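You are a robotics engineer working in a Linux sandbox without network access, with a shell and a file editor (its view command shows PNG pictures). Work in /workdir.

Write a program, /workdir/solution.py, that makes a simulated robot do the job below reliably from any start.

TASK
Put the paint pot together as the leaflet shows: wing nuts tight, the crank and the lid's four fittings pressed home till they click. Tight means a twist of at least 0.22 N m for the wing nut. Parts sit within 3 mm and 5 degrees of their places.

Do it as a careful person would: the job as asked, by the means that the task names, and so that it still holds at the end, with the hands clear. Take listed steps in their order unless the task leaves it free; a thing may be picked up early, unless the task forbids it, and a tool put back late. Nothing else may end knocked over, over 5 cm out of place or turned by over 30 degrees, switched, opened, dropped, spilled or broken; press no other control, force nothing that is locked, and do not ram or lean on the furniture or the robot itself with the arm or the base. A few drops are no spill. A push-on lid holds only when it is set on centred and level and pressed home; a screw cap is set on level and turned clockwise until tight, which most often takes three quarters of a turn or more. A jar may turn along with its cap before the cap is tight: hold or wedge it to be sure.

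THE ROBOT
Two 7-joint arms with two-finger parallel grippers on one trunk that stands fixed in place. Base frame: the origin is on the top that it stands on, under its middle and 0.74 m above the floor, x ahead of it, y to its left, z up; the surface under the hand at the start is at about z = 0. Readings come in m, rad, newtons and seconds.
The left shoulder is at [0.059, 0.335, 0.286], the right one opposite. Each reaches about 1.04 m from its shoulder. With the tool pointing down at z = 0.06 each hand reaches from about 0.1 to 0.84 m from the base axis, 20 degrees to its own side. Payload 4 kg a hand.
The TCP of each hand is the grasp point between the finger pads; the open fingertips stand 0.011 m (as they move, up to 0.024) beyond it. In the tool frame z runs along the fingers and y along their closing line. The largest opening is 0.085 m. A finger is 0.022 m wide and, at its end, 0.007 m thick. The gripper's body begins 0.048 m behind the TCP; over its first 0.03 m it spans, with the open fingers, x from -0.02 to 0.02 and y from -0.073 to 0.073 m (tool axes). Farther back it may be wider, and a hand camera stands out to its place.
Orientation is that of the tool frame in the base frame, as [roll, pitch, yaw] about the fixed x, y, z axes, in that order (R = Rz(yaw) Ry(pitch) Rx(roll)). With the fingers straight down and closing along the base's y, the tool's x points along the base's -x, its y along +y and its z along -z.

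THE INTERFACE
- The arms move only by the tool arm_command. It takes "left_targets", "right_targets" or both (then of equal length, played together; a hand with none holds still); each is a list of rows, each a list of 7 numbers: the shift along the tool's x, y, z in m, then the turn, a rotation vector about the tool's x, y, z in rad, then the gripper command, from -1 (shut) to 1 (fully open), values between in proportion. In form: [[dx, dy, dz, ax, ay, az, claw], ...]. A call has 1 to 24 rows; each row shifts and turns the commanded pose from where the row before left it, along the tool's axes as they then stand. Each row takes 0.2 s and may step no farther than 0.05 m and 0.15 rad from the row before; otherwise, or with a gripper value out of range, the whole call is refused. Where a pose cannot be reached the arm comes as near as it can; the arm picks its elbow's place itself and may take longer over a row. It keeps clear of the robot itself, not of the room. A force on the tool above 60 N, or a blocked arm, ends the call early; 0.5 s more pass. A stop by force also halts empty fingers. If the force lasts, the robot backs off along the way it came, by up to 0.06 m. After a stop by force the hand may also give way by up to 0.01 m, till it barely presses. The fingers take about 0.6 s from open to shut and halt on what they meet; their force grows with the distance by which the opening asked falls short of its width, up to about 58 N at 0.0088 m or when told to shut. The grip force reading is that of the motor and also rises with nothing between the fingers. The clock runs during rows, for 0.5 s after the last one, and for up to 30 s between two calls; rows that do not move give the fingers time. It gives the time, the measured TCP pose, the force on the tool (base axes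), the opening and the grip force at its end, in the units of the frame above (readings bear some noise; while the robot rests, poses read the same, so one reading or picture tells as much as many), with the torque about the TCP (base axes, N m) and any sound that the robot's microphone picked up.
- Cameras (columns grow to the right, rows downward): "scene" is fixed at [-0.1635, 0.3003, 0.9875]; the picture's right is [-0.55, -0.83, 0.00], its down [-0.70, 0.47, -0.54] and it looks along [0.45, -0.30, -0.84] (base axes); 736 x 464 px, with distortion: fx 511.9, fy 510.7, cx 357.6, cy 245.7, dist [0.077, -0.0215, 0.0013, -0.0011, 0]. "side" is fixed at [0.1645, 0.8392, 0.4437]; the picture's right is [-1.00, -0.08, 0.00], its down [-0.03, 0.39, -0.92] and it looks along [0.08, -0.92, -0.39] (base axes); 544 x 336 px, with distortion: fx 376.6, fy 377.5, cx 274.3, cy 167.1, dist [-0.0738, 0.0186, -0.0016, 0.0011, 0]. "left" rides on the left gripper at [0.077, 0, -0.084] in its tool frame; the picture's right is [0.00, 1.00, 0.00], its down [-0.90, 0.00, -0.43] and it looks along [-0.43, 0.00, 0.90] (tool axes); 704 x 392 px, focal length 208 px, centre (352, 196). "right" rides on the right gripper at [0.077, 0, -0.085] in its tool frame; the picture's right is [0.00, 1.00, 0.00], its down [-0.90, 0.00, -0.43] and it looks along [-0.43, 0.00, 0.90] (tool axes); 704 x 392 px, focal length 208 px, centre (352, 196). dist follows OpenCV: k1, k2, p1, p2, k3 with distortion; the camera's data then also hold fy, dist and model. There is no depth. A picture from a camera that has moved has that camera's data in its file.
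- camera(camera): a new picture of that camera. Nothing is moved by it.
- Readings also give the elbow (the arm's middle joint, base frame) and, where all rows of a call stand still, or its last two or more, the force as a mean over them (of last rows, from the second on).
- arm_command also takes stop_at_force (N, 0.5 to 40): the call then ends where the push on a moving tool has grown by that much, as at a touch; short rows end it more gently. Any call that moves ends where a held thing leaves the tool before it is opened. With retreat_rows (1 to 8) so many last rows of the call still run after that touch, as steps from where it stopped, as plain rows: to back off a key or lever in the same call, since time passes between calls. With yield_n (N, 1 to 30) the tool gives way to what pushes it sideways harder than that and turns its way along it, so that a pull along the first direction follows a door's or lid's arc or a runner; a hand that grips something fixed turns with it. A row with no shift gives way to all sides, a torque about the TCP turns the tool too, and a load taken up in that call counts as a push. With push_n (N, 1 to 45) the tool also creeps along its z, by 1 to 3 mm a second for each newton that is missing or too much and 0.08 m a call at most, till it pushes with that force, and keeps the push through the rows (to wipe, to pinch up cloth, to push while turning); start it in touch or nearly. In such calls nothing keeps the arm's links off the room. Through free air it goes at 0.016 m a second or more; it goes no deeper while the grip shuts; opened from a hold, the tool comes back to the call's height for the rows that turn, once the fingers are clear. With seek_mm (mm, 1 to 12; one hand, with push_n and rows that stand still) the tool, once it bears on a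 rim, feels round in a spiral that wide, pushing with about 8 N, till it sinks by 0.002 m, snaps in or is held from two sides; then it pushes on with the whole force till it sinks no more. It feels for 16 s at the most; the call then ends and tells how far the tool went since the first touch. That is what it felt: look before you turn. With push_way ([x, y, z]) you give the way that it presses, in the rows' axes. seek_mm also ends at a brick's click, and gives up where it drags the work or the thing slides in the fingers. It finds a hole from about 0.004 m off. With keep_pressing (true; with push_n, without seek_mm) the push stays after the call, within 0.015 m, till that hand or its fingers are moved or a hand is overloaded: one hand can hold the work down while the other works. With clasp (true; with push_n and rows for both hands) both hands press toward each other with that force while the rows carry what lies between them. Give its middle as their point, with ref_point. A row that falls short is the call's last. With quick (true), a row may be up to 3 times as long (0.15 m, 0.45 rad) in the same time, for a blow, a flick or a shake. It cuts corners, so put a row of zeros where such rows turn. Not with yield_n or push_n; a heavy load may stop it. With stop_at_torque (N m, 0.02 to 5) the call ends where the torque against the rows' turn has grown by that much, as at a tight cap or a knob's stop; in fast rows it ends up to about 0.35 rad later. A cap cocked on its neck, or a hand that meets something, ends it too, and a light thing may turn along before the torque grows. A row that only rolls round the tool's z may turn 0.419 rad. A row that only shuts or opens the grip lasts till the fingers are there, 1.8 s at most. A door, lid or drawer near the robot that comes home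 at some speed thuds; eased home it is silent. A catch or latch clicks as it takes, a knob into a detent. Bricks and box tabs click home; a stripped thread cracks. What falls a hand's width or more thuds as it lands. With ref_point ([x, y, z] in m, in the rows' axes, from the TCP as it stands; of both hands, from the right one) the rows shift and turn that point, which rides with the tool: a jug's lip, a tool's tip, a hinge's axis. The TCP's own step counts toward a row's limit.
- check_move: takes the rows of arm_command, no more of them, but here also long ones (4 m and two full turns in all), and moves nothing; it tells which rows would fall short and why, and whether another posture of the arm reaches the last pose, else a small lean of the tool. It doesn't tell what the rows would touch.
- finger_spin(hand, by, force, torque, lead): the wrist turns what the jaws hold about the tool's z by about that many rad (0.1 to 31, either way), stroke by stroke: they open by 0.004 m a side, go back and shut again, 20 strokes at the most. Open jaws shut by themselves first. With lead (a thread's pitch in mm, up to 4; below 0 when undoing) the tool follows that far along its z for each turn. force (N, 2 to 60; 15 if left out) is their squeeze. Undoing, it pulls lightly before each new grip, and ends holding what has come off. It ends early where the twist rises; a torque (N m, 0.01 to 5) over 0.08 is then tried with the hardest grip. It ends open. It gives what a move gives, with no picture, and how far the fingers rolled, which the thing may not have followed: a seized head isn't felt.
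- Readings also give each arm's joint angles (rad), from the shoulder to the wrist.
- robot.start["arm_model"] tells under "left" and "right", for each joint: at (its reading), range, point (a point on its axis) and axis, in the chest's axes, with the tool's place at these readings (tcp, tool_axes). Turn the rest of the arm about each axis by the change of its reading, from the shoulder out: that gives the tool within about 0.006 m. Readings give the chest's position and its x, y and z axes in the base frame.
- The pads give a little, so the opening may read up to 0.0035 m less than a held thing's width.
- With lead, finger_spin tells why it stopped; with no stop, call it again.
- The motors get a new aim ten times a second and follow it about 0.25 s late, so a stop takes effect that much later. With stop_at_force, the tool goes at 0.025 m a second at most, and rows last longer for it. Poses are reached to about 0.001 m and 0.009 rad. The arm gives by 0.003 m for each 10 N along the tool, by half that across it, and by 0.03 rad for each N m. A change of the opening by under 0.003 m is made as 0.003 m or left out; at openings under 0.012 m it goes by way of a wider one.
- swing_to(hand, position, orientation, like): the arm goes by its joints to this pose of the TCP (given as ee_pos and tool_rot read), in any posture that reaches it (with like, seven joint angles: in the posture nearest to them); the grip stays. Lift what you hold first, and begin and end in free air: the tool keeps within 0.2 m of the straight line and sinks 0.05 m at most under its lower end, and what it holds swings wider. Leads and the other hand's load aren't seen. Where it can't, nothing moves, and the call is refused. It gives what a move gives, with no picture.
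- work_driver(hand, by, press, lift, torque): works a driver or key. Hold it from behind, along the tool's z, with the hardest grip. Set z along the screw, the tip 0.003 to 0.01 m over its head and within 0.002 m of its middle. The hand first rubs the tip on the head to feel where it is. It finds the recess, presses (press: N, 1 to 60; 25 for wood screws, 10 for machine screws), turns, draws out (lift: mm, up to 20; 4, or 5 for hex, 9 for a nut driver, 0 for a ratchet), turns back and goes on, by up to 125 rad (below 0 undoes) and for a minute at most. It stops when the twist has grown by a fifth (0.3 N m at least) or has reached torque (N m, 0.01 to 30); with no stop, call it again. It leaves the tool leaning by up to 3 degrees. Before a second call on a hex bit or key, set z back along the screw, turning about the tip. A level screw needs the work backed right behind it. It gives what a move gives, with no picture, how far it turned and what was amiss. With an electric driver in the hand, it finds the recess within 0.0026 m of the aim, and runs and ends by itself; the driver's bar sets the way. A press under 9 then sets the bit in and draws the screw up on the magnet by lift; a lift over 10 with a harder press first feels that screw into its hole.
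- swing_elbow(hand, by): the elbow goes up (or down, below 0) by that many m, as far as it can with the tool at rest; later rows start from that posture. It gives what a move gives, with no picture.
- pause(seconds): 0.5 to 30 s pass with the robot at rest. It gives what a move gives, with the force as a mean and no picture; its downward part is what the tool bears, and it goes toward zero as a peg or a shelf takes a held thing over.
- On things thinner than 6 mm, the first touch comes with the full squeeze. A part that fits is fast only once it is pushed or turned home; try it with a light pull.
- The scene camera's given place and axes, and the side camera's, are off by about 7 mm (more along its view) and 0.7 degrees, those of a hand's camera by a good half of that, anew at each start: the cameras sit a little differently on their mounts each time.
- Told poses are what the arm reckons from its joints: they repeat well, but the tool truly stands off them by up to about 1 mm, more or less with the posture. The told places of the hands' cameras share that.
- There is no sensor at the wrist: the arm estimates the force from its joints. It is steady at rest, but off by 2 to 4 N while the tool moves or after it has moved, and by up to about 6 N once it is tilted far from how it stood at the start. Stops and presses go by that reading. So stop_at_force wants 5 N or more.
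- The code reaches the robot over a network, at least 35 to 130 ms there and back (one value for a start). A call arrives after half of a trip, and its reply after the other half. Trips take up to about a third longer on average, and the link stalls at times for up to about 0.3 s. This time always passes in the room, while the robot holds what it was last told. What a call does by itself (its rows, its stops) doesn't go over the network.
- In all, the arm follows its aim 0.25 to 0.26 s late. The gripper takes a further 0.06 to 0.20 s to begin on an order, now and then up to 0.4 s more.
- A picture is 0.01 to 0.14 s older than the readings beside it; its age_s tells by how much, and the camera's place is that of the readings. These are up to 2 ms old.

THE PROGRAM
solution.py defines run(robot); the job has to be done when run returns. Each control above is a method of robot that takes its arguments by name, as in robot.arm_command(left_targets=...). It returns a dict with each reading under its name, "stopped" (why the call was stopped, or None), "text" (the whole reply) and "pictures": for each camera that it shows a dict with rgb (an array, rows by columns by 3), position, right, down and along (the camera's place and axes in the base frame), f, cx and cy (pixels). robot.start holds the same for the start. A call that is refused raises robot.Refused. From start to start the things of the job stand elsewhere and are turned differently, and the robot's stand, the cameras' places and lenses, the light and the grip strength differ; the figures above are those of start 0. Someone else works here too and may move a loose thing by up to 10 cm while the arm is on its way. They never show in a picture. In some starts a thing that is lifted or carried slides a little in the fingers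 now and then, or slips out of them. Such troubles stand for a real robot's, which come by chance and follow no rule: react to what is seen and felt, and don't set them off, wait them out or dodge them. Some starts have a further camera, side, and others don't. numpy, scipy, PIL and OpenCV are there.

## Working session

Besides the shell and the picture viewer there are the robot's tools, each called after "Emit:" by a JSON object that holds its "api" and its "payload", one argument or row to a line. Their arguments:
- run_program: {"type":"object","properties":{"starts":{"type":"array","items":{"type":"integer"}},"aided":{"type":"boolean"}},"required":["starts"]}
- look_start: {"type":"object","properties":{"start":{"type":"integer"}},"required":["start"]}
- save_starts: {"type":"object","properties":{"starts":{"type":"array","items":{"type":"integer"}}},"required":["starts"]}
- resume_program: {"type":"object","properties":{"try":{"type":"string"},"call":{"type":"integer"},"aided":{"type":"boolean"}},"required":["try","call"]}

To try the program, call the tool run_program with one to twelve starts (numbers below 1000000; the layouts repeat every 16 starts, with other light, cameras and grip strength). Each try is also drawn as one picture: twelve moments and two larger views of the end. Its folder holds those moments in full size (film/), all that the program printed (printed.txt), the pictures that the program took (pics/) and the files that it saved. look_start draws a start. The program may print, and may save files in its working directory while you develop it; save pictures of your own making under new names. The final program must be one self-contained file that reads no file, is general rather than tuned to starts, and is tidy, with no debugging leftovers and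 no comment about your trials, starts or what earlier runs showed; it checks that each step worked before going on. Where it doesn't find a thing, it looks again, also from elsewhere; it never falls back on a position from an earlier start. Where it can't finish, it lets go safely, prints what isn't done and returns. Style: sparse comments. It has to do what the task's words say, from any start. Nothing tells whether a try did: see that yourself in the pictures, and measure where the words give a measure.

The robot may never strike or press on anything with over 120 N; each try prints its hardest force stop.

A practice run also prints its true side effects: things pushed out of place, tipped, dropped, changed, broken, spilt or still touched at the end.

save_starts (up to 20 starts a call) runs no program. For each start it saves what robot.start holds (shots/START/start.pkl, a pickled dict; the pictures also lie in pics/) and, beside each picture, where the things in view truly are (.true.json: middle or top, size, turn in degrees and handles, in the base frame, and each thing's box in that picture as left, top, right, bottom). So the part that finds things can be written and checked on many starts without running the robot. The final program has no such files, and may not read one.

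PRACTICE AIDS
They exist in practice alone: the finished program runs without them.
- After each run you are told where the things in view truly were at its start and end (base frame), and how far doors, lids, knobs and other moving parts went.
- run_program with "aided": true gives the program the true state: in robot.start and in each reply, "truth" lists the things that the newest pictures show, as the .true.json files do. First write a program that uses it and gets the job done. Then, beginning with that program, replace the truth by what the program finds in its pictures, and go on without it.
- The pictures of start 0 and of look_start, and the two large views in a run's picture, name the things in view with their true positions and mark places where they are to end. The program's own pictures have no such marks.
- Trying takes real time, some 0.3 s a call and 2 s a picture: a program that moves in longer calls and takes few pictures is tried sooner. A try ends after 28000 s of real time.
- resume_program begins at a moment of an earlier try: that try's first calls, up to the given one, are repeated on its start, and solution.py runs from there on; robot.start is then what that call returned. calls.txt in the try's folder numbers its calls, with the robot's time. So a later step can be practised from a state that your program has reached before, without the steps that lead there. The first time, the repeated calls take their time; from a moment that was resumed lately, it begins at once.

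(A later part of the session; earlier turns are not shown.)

```bash
cd /workdir; cat src/f_handle.py
```

```text
# ---------------------------------------------------------------- picking and placing

CLEAR_HEIGHT = 0.195


class Place:
    """Where a part belongs on the pot, or on the lid once that is on. Lengths in mm.

    Entry is the height over the seat at which it meets its guide; early, how far it may drop.
    """

    def __init__(self, name, point, entry, early=0, hover=None, turn=None):
        self.name, self.local = name, shift(np.array(point) * MM)
        self.entry, self.early, self.hover = entry * MM, early * MM, (hover or entry + 30) * MM
        self.turn = turn

    def target(self, cell):
        turns = np.zeros(1) if self.name == "lid" else circle(24)
        costs = 0.0 if self.turn is None or cell.parts[self.name].round else 0.4 * np.abs(wrap(turns - self.turn * DEG))
        return SimpleNamespace(seats=cell.base.pose @ self.local @ spin(Z, turns), costs=costs,
                               hover=self.hover, early=self.early)

    def holds(self, cell):
        """Whether the part's pose as last measured is this place."""
        part = cell.parts[self.name]
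        pose = inv(cell.base.pose @ self.local) @ part.pose
        aside, high = norm(apply(pose, part.middle[None] * UP)[0, :2]), pose[2, 3]
        log("holds", self.name, "aside %.1f high %.1f lean %.1f" % (aside / MM, high / MM, lean(pose) / DEG))  #DEBUG
        if part.kind == "nut":
            return aside < 0.003 and -0.009 < high < 0.004 and lean(pose) < 0.25
        if part.kind in SMALL_KINDS[1:]:
            return aside < 0.003 and abs(high) < 0.005 and lean(pose) < 0.2
        return (aside < 0.0028 and abs(high) < 0.0028 and lean(pose) * part.reach < 0.003
                and (part.round or abs(heading(pose)) < 0.05))


def stand_over(cell, part, paths, gap, costs=0.0):
    """Brings a hand to the start of the easiest of some tool paths, each of which begins above the part."""
    for _ in range(3):
        postures = []
        for arm in cell.arms:
            room = hand_room(arm.obstacles([part]), paths, gap, 0.01).min(1)
            free = np.flatnonzero(room > 0.001)
            if len(free):
                postures.append(arm.posture(paths[free], (costs + 60 * (0.01 - room))[free], haste=0.3))
        for posture in sorted(filter(None, postures), key=lambda posture: posture.cost)[:1]:
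            with suppress(NoWay):
                posture.arm.travel(posture)
                posture.arm.open_to(gap)
                posture.arm.settle(posture.path[0])
                return posture
    raise Setback(f"no hand reaches the {part.name}")


def close_on(arm, part, move):
    """Takes the open fingers from above a part to their place round it, and shuts them."""
    _, near, grasp = part.pose @ inv(move.planned_for) @ move.path
    arm.settle(near)
    short = between(grasp, near, 11)[1]
    for _ in range(2):
        if arm.line(short, stop_at_force=8) is None:
            break
    if norm(arm.tool[:3, 3] - short[:3, 3]) > 0.003:
        arm.line(near)
        raise Setback(f"the fingers met something on their way to the {part.name}")
    if move.touch and arm.line(rise(-0.005) @ grasp, 0.002, stop_at_force=6):
        early = min(tip_room(arm.obstacles([part]), arm.tool, arm.gap, thickness) for thickness in (0, 0.0075))
        log("touch dz %.1f" % (early / MM))  #DEBUG
        grasp = rise(np.clip(early, -0.0015, 0.0015)) @ grasp
    arm.line(grasp, 0.005)
    arm.open_to(0)
    log("gripped", part.name, "gap %.1f of %.1f" % (arm.gap / MM, move.width / MM))  #DEBUG
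    if not max(move.width - 0.006, 0.002) < arm.gap < move.width + 0.004:
        arm.open_to(move.opening)
        arm.line(near)
        raise Setback(f"the fingers missed the {part.name}")


def pick(cell, part, move):
    arm, move.planned_for = move.arm, part.pose
    log("pick", part.name, arm.name, "cost %.1f" % move.cost, "tilts", np.degrees([tilt(move.path[0]), tilt(move.place.path[0])]).round(), "open %.0f" % (move.opening / MM), "touch", move.touch)  #DEBUG
    arm.travel(move.pick)
    arm.open_to(move.opening)
    picture = arm.picture()
    fit({part: slack(1, 0.3, 0.3, 2)}, [picture], cell.known(), (3, 2, 1))
    match, share = agreement(part, [picture], cell.known())
    report(cell, part, "hover", match, share)  #DEBUG
    if share > 0.3 and match < 0.45:
        raise Setback(f"the {part.name} isn't where it was")
    if share < 0.5:
        part.pose = move.planned_for
    close_on(arm, part, move)
    arm.load, arm.grip, arm.width = part, inv(move.grasp), arm.gap
    arm.origin, part.pose = part.pose, None
    arm.settle(shift(move.path[0, :3, 3] - move.path[2, :3, 3]) @ arm.tool)
    return arm


def lower(arm, pose, enough):
    """Lowers the held part till it bears; tells how far above the pose it stays."""
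    goal = pose @ inv(arm.grip)
    for force in (7, 11):
        stopped = arm.line(rise(-0.003) @ goal, 0.005, stop_at_force=force)
        arm.check_load()
        above = arm.tool[2, 3] - goal[2, 3]
        log("lowered", arm.load.name, "above %.1f" % (above / MM), arm.reading("force"), bool(stopped))  #DEBUG
        if above < enough:
            break
    return above


def let_go(arm, height):
    part = arm.load
    arm.line(rise(0.001) @ arm.tool)
    part.pose = arm.tool @ arm.grip
    arm.load = None
    arm.open_to(arm.width + 0.007)
    if arm.line(rise(0.015) @ arm.tool, stop_at_force=10):
        arm.open_to(arm.width + 0.012)
    arm.line(rise(height) @ arm.tool)


def resting_places(cell, part):
    """For each way that a part can lie, poses of it on a clear spot of the board."""
    grid = np.stack(np.meshgrid(np.arange(-0.08, 0.13, 0.02), np.arange(-0.3, 0.4, 0.02), 0.09), -1).reshape(-1, 3)
    spots = apply(cell.bench.pose, grid)
    room = np.minimum(distances(cell.known([part]), spots, limit=0.078),
                      2 * distances(cell.known([part, cell.stand]), spots - 0.045 * UP, limit=0.033) + 0.012)
    room -= 0.02 * norm(spots - [0.42, 0, 0], axis=1)
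    first = spots[room.argmax()]
    second = spots[(room - (norm(spots - first, axis=1) < 0.25)).argmax()]
    for spot, rest in product((first, second), part.rests):
        footing = apply(rest, part.corners)
        if np.ptp(footing[footing[:, 2] < 0.002], axis=0).max() > 0.012:
            poses = shift([*spot[:2], BOARD_TOP]) @ spin(Z, circle(12)) @ rest
            poses = poses[distances(cell.known([part]), apply(rise(0.003) @ poses, part.skin)).min(1) > 0.002]
            if len(poses):
                yield SimpleNamespace(seats=poses, costs=0.0, hover=0.06, early=0.001)


def plan_detour(cell, part, target):
    """A move that lays the part down so that it can then be taken to the target."""
    lying, best = part.pose, None
    for stop in resting_places(cell, part):
        if plan_move(cell, part, stop, np.inf) is None:
            continue
        onward = []
        for part.pose in stop.seats:
            onward.append(getattr(plan_move(cell, part, target, np.inf), "cost", 50.0))
        part.pose, stop.costs = lying, np.array(onward)
        log("detour", np.round(onward, 1))  #DEBUG
        move = plan_move(cell, part, stop, min(onward) + 3)
        if move and (best is None or move.cost < best.cost):
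            best, best.onward = move, stop.costs[norm(stop.seats - move.place.seat, axis=(1, 2)).argmin()]
        if best and best.cost < 9:
            break
    return best


def set_down(arm, place):
    arm.travel(place)
    arm.line(rise(0.015) @ place.seat @ inv(arm.grip), stop_at_force=10)
    lower(arm, rise(-0.005) @ place.seat, 0.012)
    let_go(arm, 0.05)


def put_aside(cell, arm):
    """Lays the held part on a clear spot."""
    part = arm.load
    stops = list(resting_places(cell, part))
    if part.reach > 0.055:
        stops.insert(0, SimpleNamespace(seats=arm.origin[None], costs=0.0, hover=0.08, early=0.003))
    for stop in stops:
        place = release_at(part, inv(arm.grip), arm.width, stop, arm)
        if place:
            return set_down(arm, place)
    held = arm.tool @ arm.grip
    for stop in resting_places(cell, part):
        level = shift(-part.centre(held) * [1, 1, 0]) @ held
        level = rise(-apply(level, part.corners)[:, 2].min()) @ level
        stop.seats, stop.early = shift([*part.centre(stop.seats[0])[:2], BOARD_TOP]) @ spin(Z, circle(12)) @ level, 0.012
        place = release_at(part, inv(arm.grip), arm.width, stop, arm)
        if place:
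            return set_down(arm, place)
    raise Setback(f"no place to lay the {part.name} down")


def shove(cell, part):
    """Pushes a part a little way into the open with the shut fingertips."""
    others, skin, centre = cell.known([part]), apply(part.pose, part.skin), part.centre()
    disc = np.array([(r * np.cos(a), r * np.sin(a), z) for r in (0.02, 0.04) for a in circle(12) for z in (0, 0.03)])
    paths, costs = [], []
    for angle, height, flip in product(circle(12), (0.003, 0.015, 0.025), (-np.pi / 2, np.pi / 2)):
        way = spin(Z, angle)[:3, 0]
        slid = skin + np.outer([0.005, 0.015, 0.03], way)[:, None] + 0.002 * UP
        if height < skin[:, 2].max() - 0.002 and distances(others, slid).min() > 0:
            behind = centre * [1, 1, 0] + way * (((skin - centre) @ way).min() - 0.012) + (height + fingertip(0)) * UP
            paths.append(shift(behind + np.array([0.09 * UP, 0.03 * UP, 0 * UP, 0.02 * way, 0.035 * way]))
                         @ spin(Z, angle + flip) @ DOWN)
            costs.append(20 * (distances(others, centre + 0.03 * way + disc) < 0.002).mean() + 50 * height)
    if not paths:
        raise Setback(f"no grasp reaches the {part.name}")
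    posture = stand_over(cell, part, np.array(paths), 0, np.array(costs))
    log("shove", part.name, posture.path[2, :3, 3], posture.path[4, :3, 3])  #DEBUG
    if not posture.arm.line(posture.path[2], stop_at_force=8):
        posture.arm.line(posture.path[4], stop_at_force=8)
    pushed = posture.arm.tool[:3, 3] - posture.path[2, :3, 3]
    part.pose = shift(0.8 * pushed * [1, 1, 0]) @ part.pose
    posture.arm.line(shift(0.09 * UP - 0.3 * pushed * [1, 1, 0]) @ posture.arm.tool)


def fetch(cell, part, place, may_relay):
    """Picks a located part up for its place, or, if no good grasp serves, lays it better and returns None."""
    move = plan_move(cell, part, place.target(cell), 2.5)
    if move is None or (may_relay and move.cost > 6):
        detour = plan_detour(cell, part, place.target(cell))
        if detour and (move is None or max(detour.onward, detour.cost - detour.onward) < move.cost - 1):
            set_down(pick(cell, part, detour), detour.place)
            return None
    return pick(cell, part, move) if move else shove(cell, part)


def measure_load(cell, arm, wary=False):
    """Finds from both hands' cameras how the part sits in the fingers, and where the pot is."""
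    part, pictures = arm.load, [arm.other.picture(), arm.picture()]
    arm.check_load()
    part.pose, pads = arm.tool @ arm.grip, arm.tool @ rise(fingertip(arm.gap) - 0.006)
    try:
        known = cell.known()
        fit_between_pads(part, pads, pictures, known, cell.random, 0.04 if wary or part.reach > 0.055 else 0.12)
        if not cell.measure_base(pictures):
            raise Setback("the pot isn't where it was")
        fit({part: hinged(part, pads, FIRM_GRIP), cell.base: slack(0.7, 0.5, 0.2, 0.3)}, pictures, known, (2, 1, 1))
        cell.follow_base()
        match = agreement(part, pictures, known)[0]
        report(cell, part, "held", match, [np.round(agreement(part, [p], known), 2).tolist() for p in pictures], "slid", (unscrew(inv(arm.tool @ arm.grip) @ part.pose) / np.repeat([MM, DEG], 3)).round(1))  #DEBUG
        if match < 0.42:
            raise Setback(f"the {part.name} isn't seen well in the fingers")
        arm.grip = inv(arm.tool) @ part.pose
    finally:
        part.pose = None


def stays_clear(arm, goal):
    """Whether a small move to the goal keeps the hand off everything."""
    path = between(arm.tool, goal, 5)
    return (norm(unscrew(inv(path[0]) @ goal)[3:]) < 0.25
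            and hand_room(arm.obstacles(now=True), path, arm.gap).min() > -0.002)


def approach(cell, arm, place):
    """Carries the held part over its place, with the other hand watching; returns its seat on the base."""
    part = arm.load
    for _ in range(3):
        release = release_at(part, inv(arm.grip), arm.width, place.target(cell), arm)
        if release is None:
            break
        arm.travel(release)
        seat = inv(cell.base.pose) @ release.seat
        sweep = [arm.as_body(arm.joints, arm.tool) for _ in range(2)]
        sweep[0].pose, sweep[1].pose = rise(-place.hover / 2), rise(-place.hover)
        points = np.vstack([cell.random.choice(part.skin[part.skin[:, 2] < 0.045], 12), np.outer([0, -0.005, -0.01] * 2, UP)])
        cell.glance(apply(arm.tool @ arm.grip, points), 0.13 + part.reach, [arm.picture()], [arm.other], 60, avoid=sweep)
        measure_load(cell, arm)
        path = rise([place.hover, place.entry, place.early]) @ cell.base.pose @ seat @ inv(arm.grip)
        if all(stays_clear(arm, goal) for goal in path):
            return seat
    put_aside(cell, arm)
    raise Setback(f"the {part.name} sat badly in the fingers")


def aim(cell, arm, pose_on_base, wary=False):
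    """Brings the held part to a pose by sight."""
    for looks in range(4):
        goal = cell.base.pose @ pose_on_base @ inv(arm.grip)
        miss = unscrew(inv(arm.aim @ arm.grip) @ goal @ arm.grip)
        if not stays_clear(arm, goal):
            raise Setback(f"the {arm.load.name} has turned in the fingers")
        arm.settle(goal, stop_at_force=12)
        if looks == 3 or (looks and norm(miss[:2]) < 0.001 and norm(miss[3:5]) < 0.03):
            return
        measure_load(cell, arm, wary)


def feel_in(arm):
    """Lets the held part feel for its hole."""
    way = (-arm.tool[2, :3]).tolist()
    arm.rows([np.zeros(6)] * 10, push_n=8, seek_mm=3, push_way=way)
    log("seek", arm.cell.state["text"].split("\n")[0][:200])  #DEBUG
    arm.check_load()


def deliver(cell, arm, place):
    """Sets the held part in its place."""
    part, seat = arm.load, approach(cell, arm, place)
    arm.settle(rise(place.hover) @ cell.base.pose @ seat @ inv(arm.grip), stop_at_force=12)
    enough = place.early + (0.0045 if part.kind in SMALL_KINDS[1:] else 0.003)
    for attempt in range(4):
        entry = seat
        if part.kind == "lid":
            entry = shift(apply(cell.parts["stirrer"].seat, 0.154 * UP[None])[0] * [1, 1, 0]) @ seat
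        aim(cell, arm, rise(place.entry + 0.005) @ entry, wary=attempt == 2)
        above = lower(arm, cell.base.pose @ rise(place.entry - 0.007) @ entry, 0.002) if entry is not seat else 0.0
        if above < 0.002:
            if entry is not seat:
                aim(cell, arm, rise(0.031) @ seat)
            above = lower(arm, cell.base.pose @ seat, enough)
        else:
            above += place.entry
        if above >= enough:
            feel_in(arm)
            held = arm.tool @ arm.grip
            above = lower(arm, rise((cell.base.pose @ seat)[2, 3] - held[2, 3]) @ held, enough)
        if above < enough:
            let_go(arm, max(0.04, place.entry if part.kind == "gasket" else 0))
            part.pose = cell.base.pose @ seat
            return
        arm.line(rise(place.entry + 0.005 - above) @ arm.tool, stop_at_force=15)
    put_aside(cell, arm)
    raise Setback(f"the {part.name} wouldn't go in")


def sits_well(cell, place):
    """Checks with both cameras, as they stand, that a part is in its place."""
    part, pictures = cell.parts[place.name], [arm.picture() for arm in cell.arms]
    seat = inv(cell.base.pose) @ part.pose
    cell.measure_base(pictures)
    part.pose = cell.base.pose @ seat
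    fit({part: slack(1.5, tip=0.04 / part.reach, turn=8)}, pictures, cell.known(), (4, 2, 1, 1))
    match = agreement(part, pictures, cell.known())[0]
    report(cell, part, "sits", match)  #DEBUG
    return match > PLAIN - 0.05 and place.holds(cell)


def install(cell, place):
    """Gets a part into its place, whatever goes wrong on the way."""
    part = cell.parts[place.name]
    searches = 0
    for arm in cell.arms:
        arm.barred.clear()
    for attempt in range(10):
        checkpoint(cell, f"{place.name} {attempt}")  #DEBUG
        try:
            arm = next((arm for arm in cell.arms if arm.load), None)
            if arm is None:
                cell.locate(part)
                if place.holds(cell):
                    return
                arm = fetch(cell, part, place, may_relay=attempt % 3 != 1)
            if arm:
                deliver(cell, arm, place)
                if sits_well(cell, place):
                    return
        except Setback as setback:
            print(f"{place.name}: {setback}")
            searches += isinstance(setback, Lost)
            if searches > 1:
                raise
            recover(cell)
    raise Setback(f"the {place.name} isn't in its place")


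def recover(cell):
    """Takes stock after a setback."""
    for arm in cell.arms:
        try:
            if arm.load:
                arm.check_load()
                arm.line(rise(max(CLEAR_HEIGHT - (arm.tool @ arm.grip)[2, 3], 0)) @ arm.aim, stop_at_force=12)
            if arm.load and arm.troubles >= 2:
                put_aside(cell, arm)
        except Setback as setback:
            print(setback)
        arm.troubles = arm.troubles + 1 if arm.load else 0
    try:
        if not any(arm.load for arm in cell.arms) and cell.doubt:
            cell.locate_base()
            cell.doubt = False
    except Setback as setback:
        print(setback)
```

```bash
cd /workdir; cat src/g_job.py; cat dbg.py; cat lg.sh
```

```text
# ---------------------------------------------------------------- the job

TIGHT = 0.33
PITCH = 1.25 * MM
NUT_DOWN = 9.5 * MM
FROM_ABOVE = {"nut": (0.0115, 0.037, [np.pi / 2, -np.pi / 2]), "gauge": (0.028, 0.04, circle(12)),
              "crank": (0.006, 0.02, [0, np.pi])}


def set_heading(cell, part, turn, sunk=0.0):
    """Notes that a part on the lid has turned, and perhaps sunk."""
    part.seat = rise(-sunk) @ part.seat @ spin(Z, turn)
    cell.follow_base()


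def read_heading(cell, part, picture):
    """Finds how a part on the lid is turned; tells by how much that differs from what was thought."""
    if not cell.measure_base([picture]):
        raise Setback("the pot isn't where it was")
    if part.kind == "crank":
        earlier = part.pose
        fit({part: hinged(part, earlier, slack(0.7, 1, 0.2, 10))}, [picture], cell.known(), (8, 5, 3, 2, 1))
        turn = heading(inv(earlier) @ part.pose)
    else:
        turn = (turn_of_wings if part.kind == "nut" else turn_of_needle)(part, picture)
    set_heading(cell, part, turn)
    report(cell, part, "wings", np.degrees(turn), "heading %.0f" % np.degrees(heading(part.pose)), [t["yaw"] for t in G.truth.get(part.kind, [])])  #DEBUG
    return turn


def hover_over(cell, part, sweep):
    """Brings open fingers over a part on the lid and looks at it; gives the arm and the pose round the part.

    Sweep tells how far the hand must then be free to turn clockwise.
    """
    depth, width, yaws = FROM_ABOVE[part.kind]
    for _ in range(4):
        starts = part.pose @ spin(Z, yaws) @ rise(depth + fingertip(width)) @ DOWN
        turning = spin(Z, np.linspace(0, sweep(part), 8))
        paths = np.array([[rise(0.05) @ start, *start @ turning] for start in starts])
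        posture, planned = stand_over(cell, part, paths, width + 0.01), part.pose
        if abs(read_heading(cell, part, posture.arm.picture())) < 0.2:
            return posture.arm, part.pose @ inv(planned) @ posture.path[1]
    raise Setback(f"the {part.name} isn't seen well")


def go_round(arm, part, goal):
    arm.settle(rise(0.015) @ goal)
    arm.line(goal, stop_at_force=8)
    if norm(arm.tool[:3, 3] - goal[:3, 3]) > 0.003:
        arm.line(rise(0.05) @ goal)
        raise Setback(f"the fingers didn't get round the {part.name}")
    arm.settle(goal)


def turn_nut(cell, nut, turns):
    """Turns a nut down its stud till it has made so many turns in all, or is tight."""
    arm, goal = hover_over(cell, nut, lambda _: np.pi + 0.3)
    go_round(arm, nut, goal)
    roll = arm.joints[6]
    while True:
        stopped = arm.order("finger_spin", hand=arm.name, by=2 * np.pi, force=20, torque=TIGHT, lead=PITCH / MM)
        rolled = float(cell.state["text"].split("fingers rolled:")[1].split()[0])
        log("spin", nut.name, rolled, stopped, "dz %.1f" % ((arm.tool[2, 3] - goal[2, 3]) / MM), arm.reading("force"))  #DEBUG
        sunk = min(rolled / (2 * np.pi) * PITCH, nut.seat[2, 3] - NUT_DOWN)
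        set_heading(cell, nut, -rolled, sunk)
        nut.turns += rolled / (2 * np.pi)
        nut.tight = "torque asked for" in (stopped or "")
        if stopped or nut.turns > turns - 0.5:
            break
        goal = rise(-sunk) @ goal
        arm.rows([[0, 0, 0, 0, 0, (roll - arm.joints[6]) / 9]] * 9)
        arm.settle(goal)
    arm.line(rise(0.05) @ arm.tool)
    if stopped and not nut.tight:
        raise Setback(f"turning the {nut.name} was stopped: {stopped}")
    return rolled


def tighten_nuts(cell):
    """Tightens the nuts in turn, till none of them goes much farther."""
    nuts = [cell.parts[f"nut {number}"] for number in (1, 2, 3)]
    settled = 0
    for nut in nuts * 6:
        rolled = persist(cell, turn_nut, nut, nut.turns + 1)
        settled = 0 if not nut.tight else settled + 1 if rolled < 0.15 else 1
        if settled == len(nuts):
            return
    raise Setback("the wing nuts didn't come tight")


def point(cell, part, wanted):
    """Turns a part that sits loosely on the lid till it points the way that the leaflet shows."""
    def excess(_):
        return wrap(heading(part.seat) - wanted)

    width = FROM_ABOVE[part.kind][1]
    for _ in range(4):
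        arm, goal = hover_over(cell, part, excess)
        turn = excess(part)
        if abs(turn) < 2 * DEG:
            return
        go_round(arm, part, goal)
        arm.open_to(width - 0.004)
        arm.line(goal @ spin(Z, turn), stop_at_force=15)
        set_heading(cell, part, heading(inv(goal @ DOWN) @ arm.tool @ DOWN))
        arm.open_to(width + 0.01)
        arm.line(rise(0.05) @ arm.tool)
    raise Setback(f"the {part.name} doesn't point the right way")


def press_home(cell, part):
    """Presses a fitting down with the shut fingertips till it clicks."""
    top = {"crank": 0.019}.get(part.kind, 2 * part.middle[2])
    for attempt in range(3):
        tips = shift(apply(part.pose, top * UP[None])[0] + fingertip(0) * UP) @ spin(Z, circle(12)) @ DOWN
        paths = rise([0.045, 0.02, -0.002]) @ tips[:, None]
        paths = paths[hand_room([part], paths[:, 1], 0) > 0.004]
        posture = stand_over(cell, part, paths, 0)
        arm, goal = posture.arm, posture.path[2]
        arm.settle(rise(0.008) @ goal)
        arm.line(rise(-0.004) @ goal, 0.003, stop_at_force=7)
        clicked, depth, rest = "snap" in cell.state["text"], 0.0, None
        log("press touch", part.name, "above %.1f" % ((arm.tool[2, 3] - goal[2, 3] - 0.002) / MM), arm.reading("force"))  #DEBUG
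        while not clicked and depth < 0.022 and arm.reading("force")[2] < 47:
            stopped = arm.rows([[0, 0, 0.002, 0, 0, 0]])
            clicked, depth = "snap" in cell.state["text"], depth + 0.002
            if stopped:
                break
        log("pressed", part.name, clicked, depth, "above %.1f" % ((arm.tool[2, 3] - goal[2, 3] - 0.002) / MM), arm.reading("force"))  #DEBUG
        arm.rows([[0, 0, -depth / 2 - 0.01, 0, 0, 0]] * 2)
        arm.line(posture.path[0])
        if clicked:
            return
    raise Setback(f"the {part.name} didn't click")


def persist(cell, action, *arguments):
    for arm in cell.arms:
        arm.barred.clear()
    for attempt in range(3):
        checkpoint(cell, f"{action.__name__} {arguments[0].name} {attempt}")  #DEBUG
        try:
            return action(cell, *arguments)
        except Setback as setback:
            print(setback)
            recover(cell)
            if attempt == 2:
                raise


def put_in(cell, place):
    part = cell.parts[place.name]
    install(cell, place)
    cell.fix(part)
    if part.kind == "lid":
        cell.rebase(part)
    elif part.kind in ("washer", *SMALL_KINDS[1:]):
        height = np.clip(part.seat[2, 3] - place.local[2, 3], -0.002, 0.002)
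        part.seat = rise(height) @ place.local @ spin(Z, heading(part.seat))
        cell.follow_base()
    return part


def put_on_nut(cell, place):
    persist(cell, turn_nut, put_in(cell, place), 5)


def put_in_fitting(cell, place):
    part = put_in(cell, place)
    if place.turn is not None:
        persist(cell, point, part, place.turn * DEG)
    persist(cell, press_home, part)


def leaflet():
    """The steps in their order, each as a name and what to do."""
    def steps(action, *places):
        return [(place.name, partial(action, place=place)) for place in places]

    return [
        *steps(put_in, Place("liner", (0, 0, 8), 92, early=6), Place("stirrer", (0, 0, 12), 93),
               Place("gasket", (0, 0, 100), 10, early=6, hover=90), Place("lid", (0, 0, 106), 60)),
        *steps(put_in, *(Place(f"washer {k}", (*stud, 6), 20, early=3) for k, stud in enumerate(STUDS, 1))),
        *steps(put_on_nut, *(Place(f"nut {k}", (*stud, 17), 9) for k, stud in enumerate(STUDS, 1))),
        ("tightening the wing nuts", tighten_nuts),
        *steps(put_in_fitting, Place("tube", (*PORTS["white"], -74), 90), Place("coupler", (*PORTS["blue"], 4), 12),
               Place("valve", (*PORTS["red"], 4), 12), Place("gauge", (*PORTS["black"], 4), 12, turn=135),
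               Place("crank", (0, 0, 47.5), 12.5, turn=-90))]


def work(cell):
    steps = leaflet()
    try:
        if cell.bench.pose is None:
            for arm in cell.arms:
                arm.open_to(0.085)
            cell.explore()
        while cell.done < len(steps):
            steps[cell.done][1](cell)
            cell.done += 1
    except Setback as setback:
        print(f"Gave up: {setback}. Not done: {', '.join(name for name, _ in steps[cell.done:])}.")
    checkpoint(cell, "end")  #DEBUG
    for arm in cell.arms * 2:
        try:
            if arm.load:
                put_aside(cell, arm)
            arm.park()
        except Setback as setback:
            print(setback)


def run(robot):
    work(Cell(robot))


# ---- development only
import sys, pickle, time, builtins, traceback, base64
np.set_printoptions(precision=4, suppress=True, linewidth=250)
TN={'pot liner':'liner','paint stirrer':'stirrer','lid gasket':'gasket','pot lid':'lid','paint pot':'pot','pickup tube':'tube','nylon washer':'washer','wing nut':'nut','pressure gauge':'gauge','relief valve':'valve','air coupler':'coupler','stirrer crank':'crank'}
G=SimpleNamespace(n=0,t=0,truth={},out=None,record=True,stop=None,resume=None,nominal=None,limit=2700,moans=14)
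def log(*a):
    if G.out is None: G.out=open('log.txt','a')
    builtins.print('%4d %5.0f %4.0f'%(G.n,G.t,time.process_time()),*[round(float(x),2) if isinstance(x,(float,np.floating)) else x for x in a],file=G.out,flush=True)
def print(*a):
    log('!!',*a); G.said=getattr(G,'said',0)+1
    if G.said<7: builtins.print(G.n,*[str(x)[:100] for x in a])
def report(cell,part,what,*a):
    T=G.truth.get(part.kind); e=''
    if T and part.pose is not None:
        t=min(T,key=lambda t:norm(part.centre()-t['centre'])); e='err %s tilt %.0f/%d'%(((part.centre()-t['centre'])*1000).round(1),np.degrees(lean(part.pose)),t['tilt'])
    if G.record and what in('held','confirm','sits','hover','wings','dial') and part.pose is not None:
        f=sys._getframe(1)
        while not({'pictures','picture'}&set(f.f_locals)): f=f.f_back
        P=f.f_locals.get('pictures') or [f.f_locals['picture']]
        with open('cases.pk','ab') as o: pickle.dump(dict(n=G.n,what=what,name=part.name,dump=dump(cell),state={k:v for k,v in cell.state.items() if k not in('pictures','truth','text')},pics=[(p.arm.name,p.n,p.spheres) for p in P],truth={k:G.truth.get(k) for k in(part.kind,'pot','lid')},nominal=G.nominal),o)
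    log(what,part.name,None if part.pose is None else part.centre().round(3),*a,e)
class Done(Exception): pass
def dump(cell):
    return dict(parts={n:(p.pose,p.seat,p.last,p.turns,p.tight) for n,p in cell.parts.items()},bench=cell.bench.pose,base=cell.base.name,
      cell={k:v for k,v in vars(cell).items() if k not in('robot','state','parts','bench','stand','unexplored','arms','base')},
      arms=[dict({k:v for k,v in vars(a).items() if k in('claw','grip','width','mount','troubles','origin','aim','barred')},load=a.load and a.load.name) for a in cell.arms],n=G.n)
def restore(cell,d):
    for n,v in d['parts'].items(): p=cell.parts[n]; p.pose,p.seat,p.last,p.turns,p.tight=(*v,0.0,False)[:5]
    cell.bench.pose=d['bench']; cell.unexplored.pose=None; cell.base=cell.parts[d['base']]; vars(cell).update(d['cell']); G.n=d['n']
    for a,v in zip(cell.arms,d['arms']): vars(a).update(v); a.load=a.load and cell.parts[a.load]
def checkpoint(cell,tag):
    log('== CHECK',tag)
    if G.record:
        with open('checks.pk','ab') as f: pickle.dump((tag,dump(cell)),f)
    if G.stop and tag.startswith(G.stop): raise Done
def _picture(arm,old=Arm.picture):
    p=old(arm); p.n=G.n; return p
def close_on(arm,part,move,old=close_on):
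    G.nominal=inv(move.grasp); return old(arm,part,move)
Arm.picture=_picture
class Proxy:
    def __init__(s,r): s.r,s.Refused,s.start=r,r.Refused,r.start; s.keep('start',{},r.start)
    def keep(s,name,k,r):
        if isinstance(r,dict):
            G.t=r.get('t',G.t)
            for kind in {t['name'] for t in r.get('truth') or []}&set(TN): G.truth[TN[kind]]=[t for t in r['truth'] if t['name']==kind]
            x=[l for l in r.get('text','').split('\n') if l.startswith('heard')]
            if x or (r.get('stopped') and 'as was asked' not in r['stopped']): log('  >>',name,x,(r.get('stopped') or '')[:200])
            r=dict(r,pictures={c:{a:b for a,b in p.items() if a!='rgb'} for c,p in (r.get('pictures') or {}).items()})
        if G.record:
            with open('replies.pk','ab') as f: pickle.dump((G.n,name,k,r),f)
    def __getattr__(s,name):
        def call(**k):
            G.n+=1
            if G.t>G.limit or getattr(G,'said',0)>G.moans: log('LIMIT'); raise Done
            try: r=getattr(s.r,name)(**k)
            except s.Refused as e: s.keep(name,k,str(e)); raise
            s.keep(name,k,r); return r
        return call
def run(robot):
    cell=Cell(Proxy(robot))
    if G.resume: restore(cell,pickle.loads(base64.b64decode(G.resume)))
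    try: globals().get('experiment',work)(cell)
    except Done: pass
    except Exception: builtins.print(traceback.format_exc()[-300:]); log(traceback.format_exc())
    builtins.print('steps done',cell.done,'t',G.t,'cpu %.0f'%time.process_time())
#!/bin/bash
# lg.sh RUN FROM TO [width]: log lines between two call numbers, without routine ones
awk -v a=$2 -v b=$3 '$1+0>=a && $1+0<=b' runs/$1/log.txt | grep -v -E "${SKIP:- base | glance | sorted |explored}" | sed -E 's/ +/ /g; s/; the commanded pose is now the measured one//; s/np.float64//g' | cut -c1-${4:-170}
```

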